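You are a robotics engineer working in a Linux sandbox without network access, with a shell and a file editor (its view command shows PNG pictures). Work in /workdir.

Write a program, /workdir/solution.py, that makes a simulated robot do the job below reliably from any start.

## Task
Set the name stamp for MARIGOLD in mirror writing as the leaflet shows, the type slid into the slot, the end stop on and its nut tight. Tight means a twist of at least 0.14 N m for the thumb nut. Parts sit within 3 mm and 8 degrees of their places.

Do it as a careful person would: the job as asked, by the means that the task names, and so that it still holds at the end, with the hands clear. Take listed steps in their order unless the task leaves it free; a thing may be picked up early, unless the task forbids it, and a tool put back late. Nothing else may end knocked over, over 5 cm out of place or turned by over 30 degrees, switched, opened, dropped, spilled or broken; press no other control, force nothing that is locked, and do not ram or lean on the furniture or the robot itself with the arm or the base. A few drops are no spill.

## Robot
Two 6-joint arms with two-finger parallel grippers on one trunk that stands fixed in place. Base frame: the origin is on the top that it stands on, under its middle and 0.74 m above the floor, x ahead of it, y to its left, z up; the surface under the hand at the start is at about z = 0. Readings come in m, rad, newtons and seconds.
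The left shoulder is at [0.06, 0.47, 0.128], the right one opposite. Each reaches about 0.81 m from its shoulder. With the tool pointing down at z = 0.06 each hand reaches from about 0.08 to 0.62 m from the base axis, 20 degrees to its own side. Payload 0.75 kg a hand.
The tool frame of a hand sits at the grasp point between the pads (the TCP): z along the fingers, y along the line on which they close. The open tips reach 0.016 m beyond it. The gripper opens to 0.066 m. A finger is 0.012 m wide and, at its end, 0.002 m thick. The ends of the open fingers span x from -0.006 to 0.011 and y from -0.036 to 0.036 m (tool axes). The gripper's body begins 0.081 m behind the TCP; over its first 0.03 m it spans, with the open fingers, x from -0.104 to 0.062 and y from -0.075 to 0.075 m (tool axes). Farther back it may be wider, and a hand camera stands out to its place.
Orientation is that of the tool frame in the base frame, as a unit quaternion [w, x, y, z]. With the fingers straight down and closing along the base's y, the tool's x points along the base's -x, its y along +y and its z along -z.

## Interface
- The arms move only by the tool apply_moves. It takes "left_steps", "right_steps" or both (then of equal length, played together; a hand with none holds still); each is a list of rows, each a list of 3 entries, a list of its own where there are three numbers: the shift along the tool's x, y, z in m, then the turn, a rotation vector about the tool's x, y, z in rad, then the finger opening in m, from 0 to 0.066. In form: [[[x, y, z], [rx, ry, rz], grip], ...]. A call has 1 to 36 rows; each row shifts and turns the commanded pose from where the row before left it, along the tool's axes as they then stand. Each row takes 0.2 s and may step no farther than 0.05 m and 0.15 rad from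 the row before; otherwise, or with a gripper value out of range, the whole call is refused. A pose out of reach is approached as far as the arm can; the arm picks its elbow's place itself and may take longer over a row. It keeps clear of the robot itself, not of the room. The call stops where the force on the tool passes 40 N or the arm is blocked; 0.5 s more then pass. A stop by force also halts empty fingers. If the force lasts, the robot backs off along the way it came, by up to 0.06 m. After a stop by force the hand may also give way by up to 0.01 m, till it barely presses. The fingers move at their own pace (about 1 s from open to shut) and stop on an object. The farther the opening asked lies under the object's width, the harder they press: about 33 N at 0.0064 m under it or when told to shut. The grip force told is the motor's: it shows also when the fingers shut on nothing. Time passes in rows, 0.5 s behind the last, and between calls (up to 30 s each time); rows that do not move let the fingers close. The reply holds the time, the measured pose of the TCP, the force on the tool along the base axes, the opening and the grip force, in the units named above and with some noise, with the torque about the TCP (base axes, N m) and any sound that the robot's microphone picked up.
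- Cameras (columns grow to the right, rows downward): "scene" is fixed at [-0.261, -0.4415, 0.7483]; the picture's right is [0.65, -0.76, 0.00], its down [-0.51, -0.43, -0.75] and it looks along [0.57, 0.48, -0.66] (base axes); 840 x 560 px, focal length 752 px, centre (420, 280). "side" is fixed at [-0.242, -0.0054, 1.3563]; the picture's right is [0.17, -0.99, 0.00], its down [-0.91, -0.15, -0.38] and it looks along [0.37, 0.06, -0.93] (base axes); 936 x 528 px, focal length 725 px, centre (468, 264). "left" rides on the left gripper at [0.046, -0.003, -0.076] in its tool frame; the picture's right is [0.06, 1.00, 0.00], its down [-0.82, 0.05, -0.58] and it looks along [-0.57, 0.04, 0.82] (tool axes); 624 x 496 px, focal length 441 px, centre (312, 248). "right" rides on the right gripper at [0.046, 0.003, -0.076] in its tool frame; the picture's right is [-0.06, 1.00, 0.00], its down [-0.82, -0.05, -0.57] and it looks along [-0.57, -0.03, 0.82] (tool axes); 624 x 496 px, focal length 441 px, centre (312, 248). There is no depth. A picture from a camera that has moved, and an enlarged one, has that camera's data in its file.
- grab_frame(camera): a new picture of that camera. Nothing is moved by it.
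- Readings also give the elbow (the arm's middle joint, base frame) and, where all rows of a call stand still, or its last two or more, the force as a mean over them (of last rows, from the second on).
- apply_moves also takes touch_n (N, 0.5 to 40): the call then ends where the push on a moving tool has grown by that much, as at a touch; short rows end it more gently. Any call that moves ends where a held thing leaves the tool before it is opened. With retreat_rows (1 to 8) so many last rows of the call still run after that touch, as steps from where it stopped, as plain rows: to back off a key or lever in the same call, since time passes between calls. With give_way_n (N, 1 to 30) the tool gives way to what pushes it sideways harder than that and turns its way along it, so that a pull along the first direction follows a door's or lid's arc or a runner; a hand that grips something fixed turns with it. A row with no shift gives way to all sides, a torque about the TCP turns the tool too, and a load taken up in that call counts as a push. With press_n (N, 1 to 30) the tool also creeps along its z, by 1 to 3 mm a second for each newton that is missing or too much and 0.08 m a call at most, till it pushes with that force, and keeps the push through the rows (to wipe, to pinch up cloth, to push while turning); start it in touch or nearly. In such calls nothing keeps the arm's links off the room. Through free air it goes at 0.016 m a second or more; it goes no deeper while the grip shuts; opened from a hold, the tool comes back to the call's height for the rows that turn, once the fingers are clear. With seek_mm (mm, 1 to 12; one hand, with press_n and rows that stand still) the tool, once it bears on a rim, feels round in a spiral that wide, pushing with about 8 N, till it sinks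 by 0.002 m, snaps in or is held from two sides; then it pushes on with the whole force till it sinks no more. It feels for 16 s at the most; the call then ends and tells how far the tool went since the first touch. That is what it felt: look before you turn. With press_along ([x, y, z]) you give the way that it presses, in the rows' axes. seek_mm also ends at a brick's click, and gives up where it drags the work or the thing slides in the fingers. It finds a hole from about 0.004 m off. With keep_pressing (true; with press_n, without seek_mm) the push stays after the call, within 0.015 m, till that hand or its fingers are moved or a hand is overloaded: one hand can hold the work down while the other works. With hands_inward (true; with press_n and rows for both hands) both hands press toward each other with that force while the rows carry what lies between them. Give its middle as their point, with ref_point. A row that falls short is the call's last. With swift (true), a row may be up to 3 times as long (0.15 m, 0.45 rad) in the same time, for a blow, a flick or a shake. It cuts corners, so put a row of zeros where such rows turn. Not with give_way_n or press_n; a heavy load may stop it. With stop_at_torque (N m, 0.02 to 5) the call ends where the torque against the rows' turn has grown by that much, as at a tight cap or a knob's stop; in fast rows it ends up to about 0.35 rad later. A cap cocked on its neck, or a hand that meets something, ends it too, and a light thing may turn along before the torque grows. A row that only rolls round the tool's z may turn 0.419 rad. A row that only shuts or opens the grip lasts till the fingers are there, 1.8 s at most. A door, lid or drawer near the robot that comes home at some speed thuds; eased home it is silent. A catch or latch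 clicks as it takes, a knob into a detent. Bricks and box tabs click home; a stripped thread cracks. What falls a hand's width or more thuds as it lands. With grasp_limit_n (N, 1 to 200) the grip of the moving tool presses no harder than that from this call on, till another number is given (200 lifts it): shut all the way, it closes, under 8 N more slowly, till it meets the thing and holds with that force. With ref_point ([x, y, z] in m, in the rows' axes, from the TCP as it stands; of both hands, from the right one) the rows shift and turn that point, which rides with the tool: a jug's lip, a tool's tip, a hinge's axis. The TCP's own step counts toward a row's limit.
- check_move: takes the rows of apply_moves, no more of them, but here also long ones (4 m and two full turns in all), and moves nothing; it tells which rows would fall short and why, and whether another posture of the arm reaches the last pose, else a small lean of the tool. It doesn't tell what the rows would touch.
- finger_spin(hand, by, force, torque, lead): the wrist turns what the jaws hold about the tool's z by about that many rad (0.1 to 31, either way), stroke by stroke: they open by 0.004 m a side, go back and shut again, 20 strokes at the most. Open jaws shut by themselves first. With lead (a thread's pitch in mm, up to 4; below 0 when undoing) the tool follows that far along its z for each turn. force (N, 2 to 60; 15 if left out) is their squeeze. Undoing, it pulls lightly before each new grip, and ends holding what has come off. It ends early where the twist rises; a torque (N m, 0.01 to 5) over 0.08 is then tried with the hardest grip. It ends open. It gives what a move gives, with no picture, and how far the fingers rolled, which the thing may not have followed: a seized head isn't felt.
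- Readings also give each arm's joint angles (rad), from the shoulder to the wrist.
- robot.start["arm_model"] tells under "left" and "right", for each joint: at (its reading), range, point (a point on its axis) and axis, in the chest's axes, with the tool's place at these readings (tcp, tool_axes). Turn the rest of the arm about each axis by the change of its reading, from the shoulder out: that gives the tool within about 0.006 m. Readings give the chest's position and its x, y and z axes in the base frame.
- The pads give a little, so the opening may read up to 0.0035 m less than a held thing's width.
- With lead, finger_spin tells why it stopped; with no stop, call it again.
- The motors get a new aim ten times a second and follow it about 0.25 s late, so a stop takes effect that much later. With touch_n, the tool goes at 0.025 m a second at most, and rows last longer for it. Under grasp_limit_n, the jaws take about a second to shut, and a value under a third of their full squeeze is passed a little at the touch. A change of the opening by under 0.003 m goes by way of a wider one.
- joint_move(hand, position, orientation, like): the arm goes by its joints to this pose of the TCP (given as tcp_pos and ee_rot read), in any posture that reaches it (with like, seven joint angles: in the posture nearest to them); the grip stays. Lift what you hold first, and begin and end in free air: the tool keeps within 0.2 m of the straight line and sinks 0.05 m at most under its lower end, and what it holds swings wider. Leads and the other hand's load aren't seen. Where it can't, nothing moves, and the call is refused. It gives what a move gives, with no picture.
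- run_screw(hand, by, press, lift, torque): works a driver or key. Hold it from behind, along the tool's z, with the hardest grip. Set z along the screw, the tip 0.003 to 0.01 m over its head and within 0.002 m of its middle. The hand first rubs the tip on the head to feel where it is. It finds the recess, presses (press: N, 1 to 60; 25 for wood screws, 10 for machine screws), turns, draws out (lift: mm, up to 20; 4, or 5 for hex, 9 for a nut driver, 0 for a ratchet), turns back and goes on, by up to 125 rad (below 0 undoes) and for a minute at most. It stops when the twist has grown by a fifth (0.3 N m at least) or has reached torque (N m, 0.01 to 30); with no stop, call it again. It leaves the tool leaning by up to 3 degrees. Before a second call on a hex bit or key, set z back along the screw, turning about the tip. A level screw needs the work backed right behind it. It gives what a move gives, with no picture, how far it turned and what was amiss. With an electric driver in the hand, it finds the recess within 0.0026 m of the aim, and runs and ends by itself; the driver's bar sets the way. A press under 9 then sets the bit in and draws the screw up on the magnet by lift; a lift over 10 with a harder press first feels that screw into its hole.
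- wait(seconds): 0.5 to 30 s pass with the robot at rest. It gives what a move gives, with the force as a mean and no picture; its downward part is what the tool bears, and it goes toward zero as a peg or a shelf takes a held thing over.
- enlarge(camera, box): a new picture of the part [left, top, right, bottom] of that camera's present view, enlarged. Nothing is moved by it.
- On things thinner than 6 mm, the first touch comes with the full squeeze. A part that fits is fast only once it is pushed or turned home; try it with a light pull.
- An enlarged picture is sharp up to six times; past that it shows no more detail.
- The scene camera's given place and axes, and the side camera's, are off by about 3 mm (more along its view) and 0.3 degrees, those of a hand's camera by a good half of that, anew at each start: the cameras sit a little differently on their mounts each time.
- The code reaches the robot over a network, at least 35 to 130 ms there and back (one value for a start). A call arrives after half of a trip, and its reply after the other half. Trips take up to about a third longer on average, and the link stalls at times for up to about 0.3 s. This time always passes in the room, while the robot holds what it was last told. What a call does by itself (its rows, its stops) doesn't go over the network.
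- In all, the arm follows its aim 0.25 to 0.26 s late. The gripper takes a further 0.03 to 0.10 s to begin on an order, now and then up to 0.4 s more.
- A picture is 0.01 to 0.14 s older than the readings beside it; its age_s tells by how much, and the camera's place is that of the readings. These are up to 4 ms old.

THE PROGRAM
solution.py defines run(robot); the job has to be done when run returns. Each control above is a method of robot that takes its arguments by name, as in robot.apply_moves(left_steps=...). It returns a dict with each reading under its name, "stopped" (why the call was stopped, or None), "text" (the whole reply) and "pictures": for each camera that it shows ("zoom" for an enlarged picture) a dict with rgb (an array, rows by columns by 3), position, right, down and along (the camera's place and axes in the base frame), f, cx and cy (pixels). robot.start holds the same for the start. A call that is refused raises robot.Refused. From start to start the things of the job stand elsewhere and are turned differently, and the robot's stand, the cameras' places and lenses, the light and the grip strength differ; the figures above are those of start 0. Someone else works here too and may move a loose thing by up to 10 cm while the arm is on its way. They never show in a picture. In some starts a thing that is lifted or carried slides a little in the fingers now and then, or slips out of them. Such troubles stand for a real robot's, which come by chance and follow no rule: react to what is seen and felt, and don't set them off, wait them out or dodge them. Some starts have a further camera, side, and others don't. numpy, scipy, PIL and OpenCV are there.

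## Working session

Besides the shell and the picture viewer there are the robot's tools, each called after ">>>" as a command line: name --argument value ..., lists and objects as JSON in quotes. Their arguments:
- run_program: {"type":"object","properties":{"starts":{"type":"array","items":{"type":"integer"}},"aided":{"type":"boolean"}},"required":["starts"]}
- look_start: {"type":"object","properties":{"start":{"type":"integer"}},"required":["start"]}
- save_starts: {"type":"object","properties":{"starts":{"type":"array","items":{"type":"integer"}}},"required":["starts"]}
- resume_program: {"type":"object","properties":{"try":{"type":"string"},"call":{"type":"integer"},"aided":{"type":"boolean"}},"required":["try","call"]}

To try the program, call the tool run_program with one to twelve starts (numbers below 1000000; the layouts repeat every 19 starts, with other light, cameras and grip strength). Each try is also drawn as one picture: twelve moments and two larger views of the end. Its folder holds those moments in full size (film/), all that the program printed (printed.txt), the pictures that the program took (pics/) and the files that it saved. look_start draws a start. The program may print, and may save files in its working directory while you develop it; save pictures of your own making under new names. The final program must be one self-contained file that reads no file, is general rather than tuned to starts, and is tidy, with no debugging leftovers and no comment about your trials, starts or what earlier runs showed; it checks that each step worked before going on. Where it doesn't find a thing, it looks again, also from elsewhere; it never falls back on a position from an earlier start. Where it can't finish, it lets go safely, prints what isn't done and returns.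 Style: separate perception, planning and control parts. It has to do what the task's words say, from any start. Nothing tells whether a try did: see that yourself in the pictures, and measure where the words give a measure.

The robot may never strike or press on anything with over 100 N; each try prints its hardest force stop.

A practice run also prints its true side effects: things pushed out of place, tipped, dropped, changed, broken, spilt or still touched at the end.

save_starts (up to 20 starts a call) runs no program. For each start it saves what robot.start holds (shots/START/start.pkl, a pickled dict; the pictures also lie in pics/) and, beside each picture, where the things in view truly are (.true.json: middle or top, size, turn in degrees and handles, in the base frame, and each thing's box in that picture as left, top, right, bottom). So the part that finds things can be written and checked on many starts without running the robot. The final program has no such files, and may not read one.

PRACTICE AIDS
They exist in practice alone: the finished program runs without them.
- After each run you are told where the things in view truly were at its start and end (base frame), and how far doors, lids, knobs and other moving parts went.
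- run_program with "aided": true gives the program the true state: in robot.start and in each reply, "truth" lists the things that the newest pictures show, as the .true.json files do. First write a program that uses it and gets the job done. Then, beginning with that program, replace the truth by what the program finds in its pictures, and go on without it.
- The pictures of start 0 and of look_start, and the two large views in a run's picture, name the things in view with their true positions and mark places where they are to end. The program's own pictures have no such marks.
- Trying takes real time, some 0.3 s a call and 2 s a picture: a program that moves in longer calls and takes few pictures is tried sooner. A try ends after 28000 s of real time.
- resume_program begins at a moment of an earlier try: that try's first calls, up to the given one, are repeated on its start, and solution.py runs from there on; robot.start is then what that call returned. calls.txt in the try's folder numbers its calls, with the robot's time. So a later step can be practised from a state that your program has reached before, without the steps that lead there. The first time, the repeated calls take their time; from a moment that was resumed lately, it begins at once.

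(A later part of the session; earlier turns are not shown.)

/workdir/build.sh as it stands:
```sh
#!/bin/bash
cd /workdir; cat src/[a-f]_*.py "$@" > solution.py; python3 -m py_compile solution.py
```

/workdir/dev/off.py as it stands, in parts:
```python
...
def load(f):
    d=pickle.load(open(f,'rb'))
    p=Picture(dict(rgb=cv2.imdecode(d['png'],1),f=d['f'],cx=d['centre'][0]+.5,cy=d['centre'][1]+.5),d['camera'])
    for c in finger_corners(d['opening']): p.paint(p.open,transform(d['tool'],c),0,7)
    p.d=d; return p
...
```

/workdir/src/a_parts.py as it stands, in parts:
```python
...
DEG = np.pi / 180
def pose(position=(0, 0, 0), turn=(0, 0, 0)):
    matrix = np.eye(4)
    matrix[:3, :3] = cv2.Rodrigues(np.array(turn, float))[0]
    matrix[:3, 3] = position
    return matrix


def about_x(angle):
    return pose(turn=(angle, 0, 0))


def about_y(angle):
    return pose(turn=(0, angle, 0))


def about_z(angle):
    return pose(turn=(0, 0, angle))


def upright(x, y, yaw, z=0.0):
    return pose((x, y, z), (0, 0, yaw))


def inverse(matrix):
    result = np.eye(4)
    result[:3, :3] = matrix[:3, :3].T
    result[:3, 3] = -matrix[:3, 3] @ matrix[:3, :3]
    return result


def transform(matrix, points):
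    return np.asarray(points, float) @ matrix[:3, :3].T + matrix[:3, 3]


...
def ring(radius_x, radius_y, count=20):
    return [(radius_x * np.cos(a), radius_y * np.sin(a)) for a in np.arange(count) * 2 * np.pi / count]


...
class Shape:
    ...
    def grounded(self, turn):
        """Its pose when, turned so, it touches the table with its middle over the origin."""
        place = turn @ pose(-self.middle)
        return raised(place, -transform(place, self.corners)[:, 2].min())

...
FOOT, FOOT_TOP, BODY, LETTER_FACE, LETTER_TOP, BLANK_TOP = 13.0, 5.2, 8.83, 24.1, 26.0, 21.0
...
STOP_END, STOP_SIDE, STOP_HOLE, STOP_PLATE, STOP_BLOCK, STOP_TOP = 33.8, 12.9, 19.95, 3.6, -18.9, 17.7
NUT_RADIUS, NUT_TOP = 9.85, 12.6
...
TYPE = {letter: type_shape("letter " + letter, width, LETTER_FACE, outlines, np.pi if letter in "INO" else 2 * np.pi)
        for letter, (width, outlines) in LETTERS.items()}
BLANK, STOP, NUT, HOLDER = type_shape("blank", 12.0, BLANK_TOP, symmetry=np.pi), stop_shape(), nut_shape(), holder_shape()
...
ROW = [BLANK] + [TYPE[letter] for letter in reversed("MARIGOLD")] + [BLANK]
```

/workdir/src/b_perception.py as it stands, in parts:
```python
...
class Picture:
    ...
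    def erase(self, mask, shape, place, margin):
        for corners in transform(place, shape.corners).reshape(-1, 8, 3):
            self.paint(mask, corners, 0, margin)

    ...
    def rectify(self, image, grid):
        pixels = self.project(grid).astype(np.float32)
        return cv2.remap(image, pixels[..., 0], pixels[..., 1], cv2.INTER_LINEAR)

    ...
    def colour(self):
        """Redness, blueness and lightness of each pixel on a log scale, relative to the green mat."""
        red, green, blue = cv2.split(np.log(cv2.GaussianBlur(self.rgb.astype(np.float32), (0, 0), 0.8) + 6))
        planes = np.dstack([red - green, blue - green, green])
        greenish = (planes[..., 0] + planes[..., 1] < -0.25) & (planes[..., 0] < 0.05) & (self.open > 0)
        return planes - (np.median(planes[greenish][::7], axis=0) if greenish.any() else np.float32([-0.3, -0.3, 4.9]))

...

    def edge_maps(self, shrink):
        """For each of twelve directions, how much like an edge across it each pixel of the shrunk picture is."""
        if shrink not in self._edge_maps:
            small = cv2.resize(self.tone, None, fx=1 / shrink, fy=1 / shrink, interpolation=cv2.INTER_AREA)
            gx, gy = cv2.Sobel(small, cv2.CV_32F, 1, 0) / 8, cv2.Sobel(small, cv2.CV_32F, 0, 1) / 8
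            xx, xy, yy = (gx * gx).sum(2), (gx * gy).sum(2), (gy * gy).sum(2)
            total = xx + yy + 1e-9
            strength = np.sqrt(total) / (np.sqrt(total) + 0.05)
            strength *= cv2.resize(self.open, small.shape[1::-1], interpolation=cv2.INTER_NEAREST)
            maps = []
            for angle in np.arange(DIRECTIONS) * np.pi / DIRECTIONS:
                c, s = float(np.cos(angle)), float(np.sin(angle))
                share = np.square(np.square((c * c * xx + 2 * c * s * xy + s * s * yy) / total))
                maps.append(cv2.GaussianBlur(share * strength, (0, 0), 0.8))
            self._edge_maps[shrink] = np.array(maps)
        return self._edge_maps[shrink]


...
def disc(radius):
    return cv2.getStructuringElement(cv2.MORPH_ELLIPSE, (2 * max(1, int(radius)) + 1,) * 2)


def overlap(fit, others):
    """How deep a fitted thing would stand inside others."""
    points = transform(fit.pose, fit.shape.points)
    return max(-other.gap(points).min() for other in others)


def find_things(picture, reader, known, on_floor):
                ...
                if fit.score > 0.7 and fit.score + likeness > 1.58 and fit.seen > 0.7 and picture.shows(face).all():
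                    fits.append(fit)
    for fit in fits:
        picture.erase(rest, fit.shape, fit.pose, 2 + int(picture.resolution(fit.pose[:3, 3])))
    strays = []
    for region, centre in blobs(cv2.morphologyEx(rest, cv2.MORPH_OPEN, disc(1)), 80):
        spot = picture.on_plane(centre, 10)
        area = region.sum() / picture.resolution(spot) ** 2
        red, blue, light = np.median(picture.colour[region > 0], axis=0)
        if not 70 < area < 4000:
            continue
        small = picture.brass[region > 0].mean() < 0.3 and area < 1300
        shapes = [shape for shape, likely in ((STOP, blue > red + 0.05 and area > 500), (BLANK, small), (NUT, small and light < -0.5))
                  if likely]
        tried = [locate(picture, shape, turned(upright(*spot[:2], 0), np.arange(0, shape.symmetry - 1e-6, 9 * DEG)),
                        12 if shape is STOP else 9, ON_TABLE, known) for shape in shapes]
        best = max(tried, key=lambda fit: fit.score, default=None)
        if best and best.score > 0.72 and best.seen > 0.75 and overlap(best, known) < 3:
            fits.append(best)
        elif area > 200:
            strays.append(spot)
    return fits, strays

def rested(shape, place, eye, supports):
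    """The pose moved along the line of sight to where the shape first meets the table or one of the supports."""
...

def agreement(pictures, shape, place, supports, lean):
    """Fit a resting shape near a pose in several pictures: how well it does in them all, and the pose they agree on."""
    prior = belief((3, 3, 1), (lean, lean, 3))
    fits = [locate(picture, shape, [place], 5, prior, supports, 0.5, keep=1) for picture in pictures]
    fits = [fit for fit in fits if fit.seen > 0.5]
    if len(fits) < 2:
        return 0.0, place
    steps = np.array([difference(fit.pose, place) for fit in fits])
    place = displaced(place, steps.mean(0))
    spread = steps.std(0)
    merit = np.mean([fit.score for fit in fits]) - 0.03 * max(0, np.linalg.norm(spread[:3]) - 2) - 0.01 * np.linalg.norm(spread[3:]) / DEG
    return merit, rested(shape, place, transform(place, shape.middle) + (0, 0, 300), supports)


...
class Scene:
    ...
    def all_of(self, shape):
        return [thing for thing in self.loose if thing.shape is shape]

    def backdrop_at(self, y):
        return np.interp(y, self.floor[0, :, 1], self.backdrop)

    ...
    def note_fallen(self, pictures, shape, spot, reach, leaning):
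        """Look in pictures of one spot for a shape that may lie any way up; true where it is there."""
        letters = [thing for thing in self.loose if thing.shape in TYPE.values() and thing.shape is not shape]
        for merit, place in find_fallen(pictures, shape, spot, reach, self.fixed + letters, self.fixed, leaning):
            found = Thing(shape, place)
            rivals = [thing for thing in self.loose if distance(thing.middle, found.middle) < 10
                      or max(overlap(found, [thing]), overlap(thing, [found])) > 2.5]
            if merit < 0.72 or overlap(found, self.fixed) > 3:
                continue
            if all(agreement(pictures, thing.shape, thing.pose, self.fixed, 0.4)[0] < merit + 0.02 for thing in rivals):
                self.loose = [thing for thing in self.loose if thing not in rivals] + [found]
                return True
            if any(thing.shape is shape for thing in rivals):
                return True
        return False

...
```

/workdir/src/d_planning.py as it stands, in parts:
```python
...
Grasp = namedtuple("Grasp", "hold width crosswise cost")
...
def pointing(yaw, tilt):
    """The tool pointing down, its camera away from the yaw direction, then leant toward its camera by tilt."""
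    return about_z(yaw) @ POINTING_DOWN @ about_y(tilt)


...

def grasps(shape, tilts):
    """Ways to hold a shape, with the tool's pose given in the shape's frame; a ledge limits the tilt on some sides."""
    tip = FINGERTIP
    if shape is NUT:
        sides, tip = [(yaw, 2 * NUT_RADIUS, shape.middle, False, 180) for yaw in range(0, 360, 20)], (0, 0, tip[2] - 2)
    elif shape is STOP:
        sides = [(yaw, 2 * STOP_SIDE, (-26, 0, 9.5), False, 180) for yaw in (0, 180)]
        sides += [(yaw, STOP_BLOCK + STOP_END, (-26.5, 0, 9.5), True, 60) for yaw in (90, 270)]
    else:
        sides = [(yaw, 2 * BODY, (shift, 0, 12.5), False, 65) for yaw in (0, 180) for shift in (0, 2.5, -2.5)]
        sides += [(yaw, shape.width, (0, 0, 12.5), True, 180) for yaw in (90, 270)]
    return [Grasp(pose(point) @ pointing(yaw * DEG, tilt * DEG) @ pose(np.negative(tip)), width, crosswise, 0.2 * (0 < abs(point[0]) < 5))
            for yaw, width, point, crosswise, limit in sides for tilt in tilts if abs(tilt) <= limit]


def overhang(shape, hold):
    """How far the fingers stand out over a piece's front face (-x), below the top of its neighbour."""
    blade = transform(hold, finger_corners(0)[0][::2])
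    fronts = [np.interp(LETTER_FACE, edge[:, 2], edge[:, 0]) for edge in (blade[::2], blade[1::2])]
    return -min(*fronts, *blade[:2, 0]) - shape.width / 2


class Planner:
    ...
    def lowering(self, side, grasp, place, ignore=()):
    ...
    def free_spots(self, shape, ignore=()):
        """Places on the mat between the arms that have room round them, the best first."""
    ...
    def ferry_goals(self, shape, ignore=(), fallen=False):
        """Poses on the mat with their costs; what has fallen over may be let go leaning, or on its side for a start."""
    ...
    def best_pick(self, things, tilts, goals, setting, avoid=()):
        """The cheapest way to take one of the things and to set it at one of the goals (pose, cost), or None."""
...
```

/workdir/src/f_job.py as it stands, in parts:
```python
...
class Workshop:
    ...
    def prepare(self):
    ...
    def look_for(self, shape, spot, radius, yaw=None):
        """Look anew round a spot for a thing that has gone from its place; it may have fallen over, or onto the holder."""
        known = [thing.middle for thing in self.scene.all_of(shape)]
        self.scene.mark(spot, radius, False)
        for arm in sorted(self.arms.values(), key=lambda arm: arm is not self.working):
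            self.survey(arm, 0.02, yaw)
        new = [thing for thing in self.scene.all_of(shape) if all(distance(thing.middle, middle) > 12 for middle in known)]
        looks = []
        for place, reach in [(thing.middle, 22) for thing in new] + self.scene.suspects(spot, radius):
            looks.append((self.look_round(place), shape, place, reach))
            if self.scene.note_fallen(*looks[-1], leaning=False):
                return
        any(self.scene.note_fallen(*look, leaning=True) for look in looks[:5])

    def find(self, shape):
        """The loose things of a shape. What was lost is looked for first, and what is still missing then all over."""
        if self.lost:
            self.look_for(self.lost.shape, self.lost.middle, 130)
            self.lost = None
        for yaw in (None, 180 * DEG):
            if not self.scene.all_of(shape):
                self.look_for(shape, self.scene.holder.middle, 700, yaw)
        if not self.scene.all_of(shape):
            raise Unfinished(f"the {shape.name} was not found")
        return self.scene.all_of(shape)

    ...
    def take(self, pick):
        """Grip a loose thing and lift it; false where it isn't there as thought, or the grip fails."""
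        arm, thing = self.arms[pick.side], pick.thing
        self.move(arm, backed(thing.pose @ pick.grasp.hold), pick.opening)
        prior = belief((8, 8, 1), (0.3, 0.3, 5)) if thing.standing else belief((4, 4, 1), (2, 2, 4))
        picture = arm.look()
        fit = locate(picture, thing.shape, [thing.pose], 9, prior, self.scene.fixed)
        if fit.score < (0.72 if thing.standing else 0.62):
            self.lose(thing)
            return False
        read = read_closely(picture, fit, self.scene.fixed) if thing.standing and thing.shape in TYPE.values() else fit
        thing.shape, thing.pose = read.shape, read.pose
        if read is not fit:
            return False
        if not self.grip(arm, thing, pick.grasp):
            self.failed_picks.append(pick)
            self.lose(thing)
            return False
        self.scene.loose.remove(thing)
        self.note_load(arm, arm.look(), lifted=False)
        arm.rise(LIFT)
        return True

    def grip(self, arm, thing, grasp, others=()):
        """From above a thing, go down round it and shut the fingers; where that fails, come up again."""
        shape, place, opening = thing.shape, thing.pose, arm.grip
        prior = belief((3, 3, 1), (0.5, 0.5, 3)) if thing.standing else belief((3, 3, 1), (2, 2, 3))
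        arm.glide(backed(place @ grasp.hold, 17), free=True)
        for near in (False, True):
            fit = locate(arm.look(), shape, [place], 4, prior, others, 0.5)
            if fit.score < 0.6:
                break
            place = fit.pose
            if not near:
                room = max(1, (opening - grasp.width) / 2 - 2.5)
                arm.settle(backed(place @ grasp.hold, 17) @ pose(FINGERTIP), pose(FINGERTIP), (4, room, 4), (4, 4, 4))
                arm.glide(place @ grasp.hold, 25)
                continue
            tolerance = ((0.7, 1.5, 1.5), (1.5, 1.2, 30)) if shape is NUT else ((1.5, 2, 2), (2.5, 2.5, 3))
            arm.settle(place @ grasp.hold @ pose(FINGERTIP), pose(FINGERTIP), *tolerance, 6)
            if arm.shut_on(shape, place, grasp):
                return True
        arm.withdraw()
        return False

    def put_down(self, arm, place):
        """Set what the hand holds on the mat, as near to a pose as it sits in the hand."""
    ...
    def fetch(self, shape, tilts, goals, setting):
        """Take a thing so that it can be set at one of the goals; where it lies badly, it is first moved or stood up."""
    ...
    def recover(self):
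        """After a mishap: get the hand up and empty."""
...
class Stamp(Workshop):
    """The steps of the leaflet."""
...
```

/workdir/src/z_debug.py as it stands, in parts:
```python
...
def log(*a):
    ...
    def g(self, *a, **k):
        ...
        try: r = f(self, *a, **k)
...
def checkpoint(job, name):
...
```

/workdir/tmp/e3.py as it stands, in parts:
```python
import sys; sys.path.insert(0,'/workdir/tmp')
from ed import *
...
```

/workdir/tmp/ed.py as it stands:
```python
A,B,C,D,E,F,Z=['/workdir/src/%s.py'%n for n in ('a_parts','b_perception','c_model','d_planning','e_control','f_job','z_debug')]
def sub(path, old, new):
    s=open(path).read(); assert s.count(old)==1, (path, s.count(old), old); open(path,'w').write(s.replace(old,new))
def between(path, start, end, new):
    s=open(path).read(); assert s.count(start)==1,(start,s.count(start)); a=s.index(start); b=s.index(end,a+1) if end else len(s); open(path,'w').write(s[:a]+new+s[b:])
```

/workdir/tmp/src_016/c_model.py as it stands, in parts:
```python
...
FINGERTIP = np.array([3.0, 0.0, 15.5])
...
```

```bash
cd /workdir && cat > tmp/e4.py <<'E'
import sys; sys.path.insert(0,'/workdir/tmp')
from ed import *
sub(B,'''    def edge_maps(self, shrink):''','''    def coloured_like(self, shape, region):
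        """The share of a region that has a shape's colour: the stop is blue, the nut black, a blank grey and a letter brass."""
        red, blue, light = self.colour[region > 0].T
        brass = self.brass[region > 0] > 0
        like = {STOP: blue > red + 0.05, NUT: (light < -0.5) & ~brass, BLANK: ~brass}.get(shape, brass)
        return like.sum() / max(1, like.size)

    def silhouette(self, shape, place):
        outside = np.ones_like(self.open)
        self.erase(outside, shape, place, 0)
        return cv2.erode(1 - outside, disc(2)) * self.open

    def edge_maps(self, shrink):''')
between(B,'''        red, blue, light = np.median(picture.colour[region > 0], axis=0)''','''        tried = [locate''','''        if not 70 < area < 4000:
            continue
        shapes = [shape for shape, sized in ((STOP, area > 500), (BLANK, area < 1300), (NUT, area < 1300))
                  if sized and picture.coloured_like(shape, region) > 0.6]
''')
sub(B,'''    return merit, rested(shape, place, transform(place, shape.middle) + (0, 0, 300), supports)
''','''    merit -= max(0, 0.6 - np.mean([picture.coloured_like(shape, picture.silhouette(shape, place)) for picture in pictures]))
    if shape is NUT:
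        place = max(place, place @ pose((0, 0, NUT_TOP), (np.pi, 0, 0)), key=lambda way: sum(hole_shows(view, way) for view in pictures))
    return merit, rested(shape, place, transform(place, shape.middle) + (0, 0, 300), supports)
''')
sub(B,'''def agreement(''','''def hole_shows(picture, place):
    """Evidence for (above 0) or against a hole in the underside of a nut with this pose; the nut's top is closed."""
    eye = transform(inverse(place), picture.eye)
    if eye[2] > -0.3 * np.linalg.norm(eye):
        return 0.0
    rings = transform(place, [[(x, y, 0) for x, y in ring(radius, radius)] for radius in (1.5, 5.5)])
    hole, face = np.median(picture.rectify(picture.colour, rings)[..., 2], axis=1)
    return face - hole - 0.15


def agreement(''')
sub(B,'''            if merit < 0.72 or overlap(found, self.fixed) > 3:
                continue
            if all(agreement(pictures, thing.shape, thing.pose, self.fixed, 0.4)[0] < merit + 0.02 for thing in rivals):
                self.loose = [thing for thing in self.loose if thing not in rivals] + [found]
                return True
            if any(thing.shape is shape for thing in rivals):
                return True
''','''            if merit < (0.63 if shape in (STOP, NUT) else 0.72) or overlap(found, self.fixed) > 3:
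                continue
            if all(thing.shape is shape or agreement(pictures, thing.shape, thing.pose, self.fixed, 0.4)[0] < merit for thing in rivals):
                self.loose = [thing for thing in self.loose if thing not in rivals] + [found]
                return True
''')
sub(B,'''    def backdrop_at(self, y):''','''    def lacks(self, shape):
        """Whether fewer things of a shape are known than the job needs."""
        return sum(thing.shape is shape for thing in self.set + self.loose) < (ROW + [STOP, NUT]).count(shape)

    def backdrop_at(self, y):''')
sub(F,'''            if self.scene.note_fallen(*looks[-1], leaning=False):
                return
        any(self.scene.note_fallen(*look, leaning=True) for look in looks[:5])
''','''            if self.scene.note_fallen(*looks[-1], leaning=False) and len(looks) >= len(new) and not self.scene.lacks(shape):
                return
        for look in looks[:5]:
            if self.scene.lacks(shape):
                self.scene.note_fallen(*look, leaning=True)
''')
sub(F,'''            if not self.scene.all_of(shape):
                self.look_for(''','''            if self.scene.lacks(shape):
                self.look_for(''')
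sub(F,"(0.72 if thing.standing else 0.62)","(0.72 if thing.standing else 0.55)")
sub(F,'''            if fit.score < 0.6:
                break
''','''            if fit.score < (0.6 if thing.standing else 0.5):
                break
''')
between(D,'def grasps(','def overhang(','''def grasps(shape, tilts):
    """Ways to hold a shape, with the tool's pose given in the shape's frame; a ledge limits the tilt on some sides."""
    tip, lengthwise, crosswise = FINGERTIP, [about_z(0), about_z(np.pi)], [about_z(np.pi / 2), about_z(-np.pi / 2)]
    top_to_bottom = [about_x(np.pi / 2), about_x(-np.pi / 2)]
    if shape is NUT:
        sides, tip = [([about_z(yaw * DEG) for yaw in range(0, 360, 20)], 2 * NUT_RADIUS, shape.middle, 180)], (0, 0, tip[2] - 2)
    elif shape is STOP:
        sides = [(lengthwise, 2 * STOP_SIDE, (-26, 0, 9.5), 180), (crosswise, STOP_BLOCK + STOP_END, (-26.5, 0, 9.5), 60),
                 (top_to_bottom, STOP_TOP, (-26, 0, STOP_TOP / 2), 180)]
    else:
        height = BLANK_TOP if shape is BLANK else LETTER_TOP - 0.5
        sides = [(lengthwise, 2 * BODY, (shift, 0, 12.5), 65) for shift in (0, 2.5, -2.5)]
        sides += [(crosswise, shape.width, (0, 0, 12.5), 180), (top_to_bottom, height, (0, 0, height / 2), 180)]
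    return [Grasp(pose(point) @ turn @ pointing(0, tilt * DEG) @ pose(np.negative(tip)), width, turns is crosswise,
                  0.2 * (0 < abs(point[0]) < 5))
            for turns, width, point, limit in sides for turn in turns for tilt in tilts if abs(tilt) <= limit]


''')
E
python3 tmp/e4.py && cat > src/x8.py <<'E'
def lay(job, shape, rest, spots=None):
    for _ in range(3):
        things = job.find(shape)
        goals = [(upright(*s[:2], y * DEG) @ shape.grounded(rest @ lean), 2 * (lean[2, 2] < 1)) for s in (spots or job.planner.free_spots(shape, things)) for y in range(0, 360, 30) for lean in (np.eye(4), about_x(.2), about_x(-.2), about_y(.2), about_y(-.2))]
        pick = job.planner.best_pick(things[:1], range(-175, 181, 5), goals, job.planner.lowering)
        if not pick: log('no pick'); return
        if job.take(pick):
            job.put_down(job.arms[pick.side], pick.goal); return
def run(robot):
    job = Stamp(robot); job.prepare()
    def right(shape):
        arm, _ = job.fetch(shape, [0], [(np.eye(4), 0)], lambda *a: 0)
        log('  UPRIGHT AGAIN', shape.name); job.put_down(arm, min(job.planner.ferry_goals(shape), key=lambda g: g[1] + job.planner.lowering(arm.side, Grasp(inverse(arm.load.seat), arm.load.width, False, 0), g[0]))[0]); job.find(shape)
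    for shape, rests in ((NUT, (about_y(np.pi / 2), about_y(np.pi))), (STOP, (about_x(np.pi / 2),)), (TYPE['G'], (TYPE['G'].rests[3], about_x(np.pi)))):
        log('STEP', shape.name)
        try:
            for rest in rests: lay(job, shape, rest)
            right(shape)
        except (Mishap, Unfinished) as e:
            log('GAVE UP', e); job.recover()
    checkpoint(job, 'end')
E
./build.sh src/z_debug.py src/x8.py
```

```text
(no output)
```

>>> run_program --starts '[0,5,8]'

```text
start 0: the program ran to its end; ended at 682 s after 303 calls; force stops 0; side effects: none; picture: runs/019_start0/film.png
truly, at the start (base frame, m): blank spacer middle [0.176, -0.006, 0.011], turned -104.0 degrees; letter d type middle [0.152, -0.106, 0.013], turned -126.0 degrees; letter l type middle [0.251, 0.119, 0.013], turned -24.0 degrees; letter o type middle [0.259, -0.099, 0.013], turned 166.0 degrees; letter g type middle [0.136, 0.27, 0.013], turned -177.0 degrees; letter i type middle [0.231, -0.293, 0.013], turned 77.0 degrees; letter r type middle [0.49, 0.054, 0.013], turned -137.0 degrees; letter a type middle [0.225, 0.007, 0.013], turned -72.0 degrees; letter m type middle [0.262, 0.169, 0.013], turned 163.0 degrees; blank spacer middle [0.232, -0.196, 0.011], turned -49.0 degrees; end stop middle [0.106, 0.061, 0.01], turned 135.0 degrees; thumb nut middle [0.184, 0.145, 0.007], turned 27.0 degrees; letter n type middle [0.39, -0.24, 0.013], turned -94.0 degrees; type holder middle [0.335, 0.02, 0.021], turned -90.0 degrees; letter e type middle [0.39, 0.28, 0.013], turned -87.0 degrees; knurled nut middle [0.43, -0.45, 0.005], turned -90.0 degrees
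truly, at the end (base frame, m): blank spacer middle [0.176, -0.006, 0.011], turned -104.0 degrees; letter d type middle [0.152, -0.106, 0.013], turned -126.0 degrees; letter l type middle [0.251, 0.119, 0.013], turned -24.0 degrees; letter o type middle [0.259, -0.099, 0.013], turned 166.0 degrees; letter g type middle [0.191, 0.063, 0.013], turned -89.0 degrees; letter i type middle [0.231, -0.293, 0.013], turned 77.0 degrees; letter r type middle [0.49, 0.054, 0.013], turned -137.0 degrees; letter a type middle [0.225, 0.007, 0.013], turned -72.0 degrees; letter m type middle [0.262, 0.169, 0.013], turned 163.0 degrees; blank spacer middle [0.232, -0.196, 0.011], turned -49.0 degrees; end stop middle [0.111, 0.064, 0.01], turned -90.0 degrees; thumb nut middle [0.184, 0.15, 0.007], turned 23.0 degrees; type holder middle [0.335, 0.02, 0.021], turned -90.0 degrees; buckle middle [0.225, -0.448, 0.016], turned -90.0 degrees; knurled nut middle [0.43, -0.45, 0.005], turned -90.0 degrees; letter n type middle [0.39, -0.24, 0.013], turned -94.0 degrees

start 5: the program ran to its end; ended at 2359 s after 1046 calls; force stops 0; side effects: none; picture: runs/019_start5/film.png
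truly, at the start (base frame, m): blank spacer middle [0.213, 0.167, 0.011], turned -74.0 degrees; letter d type middle [0.231, -0.105, 0.013], turned 171.0 degrees; letter l type middle [0.394, 0.187, 0.013], turned 156.0 degrees; letter o type middle [0.219, 0.122, 0.013], turned 138.0 degrees; letter g type middle [0.27, 0.389, 0.013], turned 34.0 degrees; letter i type middle [0.415, 0.113, 0.013], turned 141.0 degrees; letter r type middle [0.059, 0.25, 0.013], turned -135.0 degrees; letter a type middle [0.157, 0.096, 0.013], turned 143.0 degrees; letter m type middle [0.202, 0.054, 0.013], turned -171.0 degrees; blank spacer middle [0.346, -0.149, 0.011], turned -174.0 degrees; end stop middle [0.141, -0.192, 0.01], turned 0.0 degrees; thumb nut middle [0.216, 0.334, 0.007], turned -42.0 degrees; knurled nut middle [0.43, -0.42, 0.005], turned -90.0 degrees; pattern card middle [0.554, -0.45, 0.076], turned -90.0 degrees; collar strap middle [0.345, -0.602, 0.022], turned -90.0 degrees; knurled nut middle [0.43, -0.35, 0.005], turned -90.0 degrees
truly, at the end (base frame, m): blank spacer middle [0.213, 0.167, 0.011], turned -74.0 degrees; letter d type middle [0.231, -0.105, 0.013], turned 171.0 degrees; letter l type middle [0.394, 0.187, 0.013], turned 156.0 degrees; letter o type middle [0.219, 0.122, 0.013], turned 138.0 degrees; letter g type middle [0.193, -0.017, 0.013], turned -90.0 degrees; letter i type middle [0.415, 0.113, 0.013], turned 141.0 degrees; letter r type middle [0.059, 0.25, 0.013], turned -135.0 degrees; letter a type middle [0.157, 0.096, 0.013], turned 143.0 degrees; letter m type middle [0.202, 0.054, 0.013], turned -171.0 degrees; blank spacer middle [0.346, -0.149, 0.011], turned -174.0 degrees; end stop middle [0.141, -0.191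, 0.01], turned 3.0 degrees; thumb nut middle [0.121, 0.008, 0.01], turned -27.0 degrees; type holder middle [0.335, 0.12, 0.021], turned -90.0 degrees; letter e type middle [0.39, 0.38, 0.013], turned -87.0 degrees; letter n type middle [0.39, -0.14, 0.013], turned -94.0 degrees; leaflet middle [0.552, 0.425, 0.133], turned -90.0 degrees

start 8: the program ran to its end; ended at 1279 s after 576 calls; force stops 0; side effects: none; picture: runs/019_start8/film.png
truly, at the start (base frame, m): blank spacer middle [0.291, 0.194, 0.011], turned -150.0 degrees; letter d type middle [0.419, 0.031, 0.013], turned -144.0 degrees; letter l type middle [0.233, 0.095, 0.013], turned 77.0 degrees; letter o type middle [0.237, 0.044, 0.013], turned -166.0 degrees; letter g type middle [0.285, 0.328, 0.013], turned 88.0 degrees; letter i type middle [0.419, -0.088, 0.013], turned -17.0 degrees; letter r type middle [0.106, 0.045, 0.013], turned 147.0 degrees; letter a type middle [0.168, 0.044, 0.013], turned 178.0 degrees; letter m type middle [0.217, 0.326, 0.013], turned 101.0 degrees; blank spacer middle [0.238, -0.153, 0.011], turned 173.0 degrees; end stop middle [0.202, -0.026, 0.01], turned 82.0 degrees; thumb nut middle [0.247, 0.187, 0.007], turned -63.0 degrees; type holder middle [0.335, 0.02, 0.021], turned -90.0 degrees; letter e type middle [0.39, 0.28, 0.013], turned -87.0 degrees; pattern card middle [0.519, -0.149, 0.076], turned -91.0 degrees; letter n type middle [0.39, -0.24, 0.013], turned -94.0 degrees
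truly, at the end (base frame, m): blank spacer middle [0.291, 0.194, 0.011], turned -150.0 degrees; letter d type middle [0.419, 0.031, 0.013], turned -144.0 degrees; letter l type middle [0.233, 0.095, 0.013], turned 77.0 degrees; letter o type middle [0.237, 0.044, 0.013], turned -166.0 degrees; letter g type middle [0.151, 0.12, 0.013], turned -90.0 degrees; letter i type middle [0.419, -0.088, 0.013], turned -17.0 degrees; letter r type middle [0.106, 0.045, 0.013], turned 147.0 degrees; letter a type middle [0.168, 0.044, 0.013], turned 178.0 degrees; letter m type middle [0.217, 0.326, 0.013], turned 101.0 degrees; blank spacer middle [0.238, -0.153, 0.011], turned 173.0 degrees; end stop middle [0.213, -0.059, 0.01], turned -90.0 degrees; thumb nut middle [0.133, -0.019, 0.007], turned -45.0 degrees; type holder middle [0.335, 0.02, 0.021], turned -90.0 degrees; buckle middle [0.225, -0.448, 0.016], turned -90.0 degrees; knurled nut middle [0.43, -0.45, 0.005], turned -90.0 degrees; lead ring middle [0.225, -0.512, 0.016], turned -90.0 degrees
```

```bash
cd /workdir; for s in 0 8 5; do echo == $s; grep -E 'fallen\?|take .* at|FAILED|MISHAP|put down|STEP|UPRIGHT|GAVE|no pick' runs/019_start$s/log.txt | sed -E "s/\['p([0-9]+)'[^]]*\]/p\1/; s/ \| .*//; s/array//g; s/  +/ /g" | cut -c1-170 | head -48; done
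```

```text
== 0
[69] STEP thumb nut
[69] take thumb nut at [183.9 142. -0. ] 0 left tilt 40 x [ 0.8 -0. ] open 44 cost 4.4 goal [195.5 56.9]
[80] MISHAP in send stopped in row 8 (left hand): the held thing left the tool; the commanded pose is now the measured one
[80] GAVE UP stopped in row 8 (left hand): the held thing left the tool; the commanded pose is now the measured one
[83] STEP end stop
[103] fallen? thumb nut p043 at [183. 147.6 6.3] leaning False 2s 0.89 [182.8 147.9 6.3] up [0. 0. 1.]
[103] no pick
[103] take end stop at [103.1 57.6 0.4] 135 left tilt 0 x [-1. 0.] open 50 cost 0.0 goal [0. 0.]
[112] UPRIGHT AGAIN end stop
[112] put down [110. 60. 0.] -90
[132] fallen? end stop p054 at [110.6 62.1 8.9] leaning False 3s 0.90 [109.7 62. 9. ] up [ 0. -0. 1.]
[132] STEP letter G
[132] take letter G at [135.5 268. -0.1] -177 left tilt 40 x [-0. -0.8] cross open 41 cost 5.8 goal [190. 48.]
[141] put down [190. 48. 13.1] 180
[169] fallen? letter G p068 at [189.7 64.4 10. ] leaning False 3s 0.84 [190.4 62.7 11.4] up [ 0. 1. -0.2]
[169] take letter G at [190.7 50.9 13.8] -178 left tilt 55 x [0. 0.6] cross open 41 cost 2.3 goal [110. 160.] FALLEN [ 0. 1. -0.2] -> [ 0. 0. -1.]
[184] put down [110. 160. 24.1] 60
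[206] fallen? letter G p080 at [107.4 158.8 10. ] leaning False 3s 0.84 [111.5 158.7 12.2] up [ 0. 0. -1.]
[206] take letter G at [111.6 158.6 24.3] -117 left tilt -30 x [ 0. -0.9] cross open 41 cost 15.4 goal [190. 71.8] FALLEN [ 0. 0. -1.] -> [ 0. 1. -0.2]
[215] put down [190. 71.8 13.8] 0
[243] fallen? letter G p094 at [190.7 64.1 10. ] leaning False 3s 0.83 [191.9 64.7 11.4] up [-0. 1. -0.2]
[243] take letter G at [191. 76.4 13.9] 4 left tilt -70 x [-0. 0.3] cross open 41 cost 5.6 goal [112.5 160. ] FALLEN [-0. 1. -0.2] -> [0. 0.2 1. ]
[252] put down [112.5 160. 2.7] -90
[272] fallen? letter G p105 at [110. 162.9 12. ] leaning False 3s 0.90 [110. 162.8 12.1] up [0. 0. 1.]
[272] take letter G at [110. 162.8 0. ] 90 left tilt 0 x [-1. 0.] open 42 cost 0.0 goal [0. 0.]
[281] UPRIGHT AGAIN letter G
[281] put down [190. 60. 0.] -90
[303] fallen? letter G p117 at [190. 60.5 12. ] leaning False 4s 0.90 [189.4 60.5 12.2] up [ 0. -0. 1.]
== 8
[65] STEP thumb nut
[65] take thumb nut at [243.6 183.7 -0. ] 0 left tilt 40 x [ 0.8 -0. ] open 44 cost 3.9 goal [146.8 114.5]
[75] put down [146.8 114.5 9.4] 60
[107] fallen? thumb nut p044 at [151.2 118.5 10. ] leaning False 2s 0.76 [150.6 118.6 9.5] up [-1. -0. 0.]
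[107] take thumb nut at [147.4 113.2 9.4] 56 left tilt -55 x [0.6 0. ] open 44 cost 4.9 goal [108.9 -80.6] FALLEN [-1. -0. 0.] -> [-0.2 0. -1. ]
[117] put down [108.9 -80.6 14.2] -150
[139] fallen? thumb nut p056 at [111.7 -80.4 6.3] leaning False 2s 0.88 [112.6 -80.3 6.3] up [-0. 0. -1.]
[139] take thumb nut at [112.6 -80.3 12.6] -40 right tilt 0 x [0.9 0.3] open 44 cost 24.0 goal [130. -20.] FALLEN [-0. 0. -1.] -> [-0. 0. -1.]
[150] put down [130. -20. 12.6] 90
[174] fallen? thumb nut p068 at [128.6 -19.1 6.3] leaning False 2s 0.88 [129.3 -18.8 6.3] up [-0. 0. -1.]
[174] take thumb nut at [129.3 -18.8 12.6] -40 right tilt -30 x [0.8 0.3] open 28 cost 23.6 goal [110. -86.2] FALLEN [-0. 0. -1.] -> [-1. 0. -0.2]
[184] put down [110. -86.2 11.8] -90
[206] fallen? thumb nut p080 at [102.4 -79.7 10. ] leaning False 2s 0.82 [101.7 -79.4 9.4] up [-1. -0. -0.]
[206] take thumb nut at [101.8 -85.7 9.4] -89 right tilt -90 x [-0. 0.] open 44 cost 12.6 goal [130. -26.3] FALLEN [-1. -0. -0.] -> [-1. 0. 0.]
[215] put down [130. -26.3 9.4] 90
[236] fallen? thumb nut p092 at [129.7 -19.9 10. ] leaning False 2s 0.84 [129.9 -20.1 9.4] up [-1. 0. -0.]
[236] take thumb nut at [129.8 -26.4 9.5] -90 left tilt -60 x [-0.5 0. ] open 44 cost 5.0 goal [110.7 -78.9] FALLEN [-1. 0. -0.] -> [-0.2 0. 1. ]
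[252] put down [110.7 -78.9 2. ] -120
[275] fallen? thumb nut p104 at [112.9 -75.9 6.3] leaning False 2s 0.91 [112.9 -75.9 6.3] up [-0. 0. 1.]
[275] take thumb nut at [112.9 -75.9 0. ] 60 left tilt 0 x [-1. 0.] open 44 cost 0.0 goal [0. 0.]
[286] UPRIGHT AGAIN thumb nut
[286] put down [130. -20. 0.] -90
[306] fallen? thumb nut p115 at [129.5 -19.9 6.3] leaning False 2s 0.91 [130. -20.5 6.3] up [ 0. -0. 1.]
[306] STEP end stop
[306] take end stop at [198.2 -27.7 0.3] 82 right tilt 20 x [-0. -0.9] cross open 39 cost 4.6 goal [ 145.7 -112.5]
[315] put down [ 145.7 -112.5 12.6] 30
[336] fallen? end stop p127 at [ 135.6 -126.6 10. ] leaning False 4s 0.76 [ 151.1 -123.1 13.1] up [-0. 1. -0.]
[336] take end stop at [ 146.6 -115.5 13.2] 31 right tilt -50 x [-0. 0.6] cross open 39 cost 4.4 goal [210. -60.] FALLEN [-0. 1. -0.] -> [0. 0. 1.]
[346] put down [210. -60. 0.] -150
[371] fallen? end stop p140 at [210.2 -60.6 8.8] leaning False 4s 0.91 [210.5 -59.9 9.1] up [ 0. -0. 1.]
[371] take end stop at [210.4 -59.9 0.3] -149 left tilt 0 x [-1. 0.] open 50 cost 0.0 goal [0. 0.]
[384] UPRIGHT AGAIN end stop
[384] put down [210. -60. 0.] -90
[404] fallen? end stop p151 at [208.9 -59.6 8.8] leaning False 3s 0.90 [209.1 -60.2 9.1] up [0. 0. 1.]
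[404] STEP letter G
[404] take letter G at [280.5 326.9 0. ] 88 left tilt -45 x [-0. 0.7] cross open 25 cost 11.8 goal [144. 109.6]
[416] put down [144. 109.6 13.1] 150
[436] fallen? letter G p162 at [153.5 120.7 10. ] leaning False 2s 0.78 [153.1 121. 11.3] up [-0. 1. -0.2]
[436] take letter G at [147.3 110.7 13.8] 150 left tilt 55 x [0. 0.6] cross open 41 cost 2.5 goal [ 170. -140.] FALLEN [-0. 1. -0.2] -> [ 0. 0. -1.]
[445] put down [ 170. -140. 24.1] -150
[467] fallen? letter G p174 at [ 175.3 -140. 10. ] leaning False 3s 0.82 [ 170.9 -140. 12.2] up [-0. -0. -1.]
[467] take letter G at [ 171.1 -140. 24.2] 33 left tilt -25 x [0. 0.9] cross open 41 cost 15.6 goal [135.9 -89.8] FALLEN [-0. -0. -1.] -> [ 0. -1. -0.2]
[479] put down [135.9 -89.8 13.8] 150
[504] fallen? letter G p187 at [134.9 -99.4 10. ] leaning False 3s 0.85 [134. -97.9 11.3] up [ 0. 1. -0.2]
[504] take letter G at [139.5 -87.5 13.8] -28 right tilt -60 x [-0. 0.5] cross open 41 cost 6.2 goal [152.2 118.7] FALLEN [ 0. 1. -0.2] -> [0. 0.2 1. ]
[519] put down [152.2 118.7 2.7] -120
[545] fallen? letter G p200 at [149.4 118.9 12. ] leaning False 3s 0.86 [149.9 119.5 12.1] up [-0. -0. 1.]
[545] take letter G at [149.9 119.5 0. ] -120 left tilt 0 x [-1. 0.] open 42 cost 0.0 goal [0. 0.]
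== 5
[67] STEP thumb nut
[67] take thumb nut at [213.2 330.1 -0. ] 0 left tilt 45 x [0.5 0.5] open 44 cost 8.1 goal [126.9 -5.3]
[77] put down [126.9 -5.3 9.2] 60
[105] fallen? thumb nut p043 at [117.5 7.3 10. ] leaning False 2s 0.87 [116.5 7.1 9.5] up [-1. 0. 0.]
[105] take thumb nut at [113.6 1.5 9.4] 64 right tilt 50 x [-0.6 0. ] open 26 cost 18.7 goal [150. -80.] FALLEN [-1. 0. 0.] -> [-0. 0. -1.]
[130] take FAILED
[147] fallen? thumb nut p053 at [115.7 7.9 10. ] leaning False 2s 0.86 [116.9 7.2 9.5] up [-1. 0. 0.]
[147] take thumb nut at [114. 1.6 9.4] 64 right tilt 50 x [-0.6 0. ] open 26 cost 18.7 goal [150. -80.] FALLEN [-1. 0. 0.] -> [-0. 0. -1.]
[172] take FAILED
[222] fallen? thumb nut p079 at [297.3 181.9 10. ] leaning False 2s 0.40 [305.2 169.9 38.4] up [-1. -0. 0.]
[228] fallen? thumb nut p082 at [331. 119.2 30. ] leaning False 2s 0.26 [363. 107.4 27.4] up [-1. -0. -0.]
[235] fallen? thumb nut p085 at [464.1 119.8 10. ] leaning False 2s 0.15 [459.6 134.2 9.5] up [-1. -0. -0.]
[242] fallen? thumb nut p088 at [454.4 217.4 10. ] leaning False 3s 0.13 [492.4 218.7 9.5] up [-1. -0. -0.]
[249] fallen? thumb nut p091 at [331.1 174.2 30. ] leaning False 2s 0.42 [302.5 182.1 27.4] up [-1. 0. 0.]
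[255] fallen? thumb nut p094 at [331. 64.2 30. ] leaning False 2s 0.29 [363.1 37.8 27.4] up [-1. -0. -0.]
[262] fallen? thumb nut p097 at [453.8 240.4 10. ] leaning False 3s -0.03 [465.3 216.6 9.5] up [-1. 0. -0.]
[269] fallen? thumb nut p100 at [459.9 -21.1 10. ] leaning False 2s 0.09 [454.7 -34.8 9.5] up [-1. -0. -0.]
[277] fallen? thumb nut p103 at [331.2 229.2 30. ] leaning False 2s 0.41 [336.9 249.1 27.5] up [-1. 0. 0.]
[283] fallen? thumb nut p106 at [330.9 9.2 30. ] leaning False 2s 0.39 [377.5 13.3 9.4] up [-1. -0. -0.]
[290] fallen? thumb nut p109 at [464.1 322.7 10. ] leaning False 2s -0.00 [459.1 311.8 9.6] up [-1. 0. -0.]
[298] fallen? thumb nut p112 at [ 447. -147.8 10. ] leaning False 2s -0.11 [ 450.4 -165.8 9.5] up [-1. 0. -0.]
[306] fallen? thumb nut p115 at [ 3.8 63.3 10. ] leaning False 2s 0.34 [ 2.3 26.8 9.4] up [-1. -0. 0.]
[306] fallen? thumb nut p079 at [297.3 181.9 10. ] leaning True 15s 0.31 [297.5 189.1 29.5] up [-0.3 0.7 0.6]
[306] fallen? thumb nut p082 at [331. 119.2 30. ] leaning True 20s 0.21 [300.2 129.1 33.6] up [0.2 0.8 0.5]
[306] fallen? thumb nut p085 at [464.1 119.8 10. ] leaning True 11s 0.20 [459.4 105.7 10. ] up [ 0.9 -0.4 -0.1]
[306] fallen? thumb nut p088 at [454.4 217.4 10. ] leaning True 12s 0.10 [489.8 218.9 9.9] up [ 0.9 -0.5 -0. ]
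[306] fallen? thumb nut p091 at [331.1 174.2 30. ] leaning True 24s 0.33 [364.8 186.4 27.7] up [-0.1 1. -0. ]
[350] fallen? thumb nut p135 at [297.3 181.9 10. ] leaning False 2s 0.36 [301.5 173.7 27.4] up [-1. -0. -0.]
[356] fallen? thumb nut p138 at [331.4 118.8 30. ] leaning False 2s 0.24 [363.6 129.7 27.5] up [-1. -0. -0.]
[363] fallen? thumb nut p141 at [453.1 69.4 10. ] leaning False 2s 0.19 [459. 64.8 9.6] up [-1. -0. -0.]
[370] fallen? thumb nut p144 at [463.4 133. 10. ] leaning False 2s 0.15 [459.6 104.7 9.6] up [-1. -0. -0.]
[377] fallen? thumb nut p147 at [455.1 42.8 10. ] leaning False 2s -0.03 [458.3 64.7 9.5] up [-1. 0. -0.]
[384] fallen? thumb nut p150 at [454.4 217.4 10. ] leaning False 3s 0.11 [492.1 218. 9.4] up [-1. 0. 0.]
[391] fallen? thumb nut p153 at [331.5 173.8 30. ] leaning False 2s 0.36 [365.2 164.6 27.5] up [-1. 0. -0.]
[397] fallen? thumb nut p156 at [331.4 63.8 30. ] leaning False 2s 0.20 [365. 27.5 27.4] up [-1. 0. -0.]
[404] fallen? thumb nut p159 at [459.9 -21.1 10. ] leaning False 2s 0.12 [455. -36.7 9.5] up [-1. -0. -0.]
[410] fallen? thumb nut p162 at [448.9 -47.1 10. ] leaning False 2s 0.18 [456. -33.9 9.4] up [-1. 0. -0.]
[418] fallen? thumb nut p165 at [331.5 228.8 30. ] leaning False 2s 0.36 [365. 218.2 27.4] up [-1. 0. -0.]
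[424] fallen? thumb nut p168 at [331.4 8.8 30. ] leaning False 2s 0.28 [320.8 -5.4 27.4] up [-1. 0. 0.]
[431] fallen? thumb nut p171 at [464.1 322.7 10. ] leaning False 2s 0.00 [457.5 310.6 9.6] up [-1. 0. -0.]
[439] fallen? thumb nut p174 at [ 447. -147.8 10. ] leaning False 3s -0.14 [ 450.1 -165.3 9.5] up [-1. 0. -0.]
[447] fallen? thumb nut p177 at [25.3 67.7 10. ] leaning False 2s 0.40 [ 4.5 43.7 9.4] up [-1. -0. -0.]
[454] fallen? thumb nut p180 at [456.7 487.6 10. ] leaning False 2s -0.00 [482.9 488.9 9.5] up [-1. 0. -0.]
[454] fallen? thumb nut p135 at [297.3 181.9 10. ] leaning True 13s 0.36 [296.3 162.9 28.6] up [-0.8 0.2 0.5]
[454] fallen? thumb nut p138 at [331.4 118.8 30. ] leaning True 21s 0.51 [378.4 121.2 10.2] up [ 0.9 -0.3 -0.1]
[454] fallen? thumb nut p141 at [453.1 69.4 10. ] leaning True 12s 0.22 [457.9 65.1 10.2] up [ 0.2 1. -0.1]
[454] fallen? thumb nut p144 at [463.4 133. 10. ] leaning True 10s 0.22 [459.5 104.8 10.1] up [ 0.2 1. -0.1]
[454] fallen? thumb nut p147 at [455.1 42.8 10. ] leaning True 10s 0.11 [456.9 65.5 10.5] up [ 0.9 -0.4 -0.2]
```

```bash
cd /workdir && wc -l src/*.py && cat build.sh && cat tmp/ed.py && ls runs | tail -20
```

```text
   242 src/a_parts.py
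   602 src/b_perception.py
   150 src/c_model.py
   243 src/d_planning.py
   249 src/e_control.py
   508 src/f_job.py
     1 src/x0.py
    52 src/x1.py
     8 src/x2.py
    18 src/x3.py
    25 src/x4.py
    32 src/x5.py
    11 src/x6.py
    24 src/x7.py
    21 src/x8.py
   131 src/z_debug.py
  2317 total
#!/bin/bash
cd /workdir; cat src/[a-f]_*.py "$@" > solution.py; python3 -m py_compile solution.py
A,B,C,D,E,F,Z=['/workdir/src/%s.py'%n for n in ('a_parts','b_perception','c_model','d_planning','e_control','f_job','z_debug')]
def sub(path, old, new):
    s=open(path).read(); assert s.count(old)==1, (path, s.count(old), old); open(path,'w').write(s.replace(old,new))
def between(path, start, end, new):
    s=open(path).read(); assert s.count(start)==1,(start,s.count(start)); a=s.index(start); b=s.index(end,a+1) if end else len(s); open(path,'w').write(s[:a]+new+s[b:])
017_start14
017_start15
017_start16
017_start18
017_start3
017_start4
017_start5
017_start7
017_start9
018_start0
018_start1
018_start10
018_start13
018_start17
018_start3
018_start6
018_start7
019_start0
019_start5
019_start8
```

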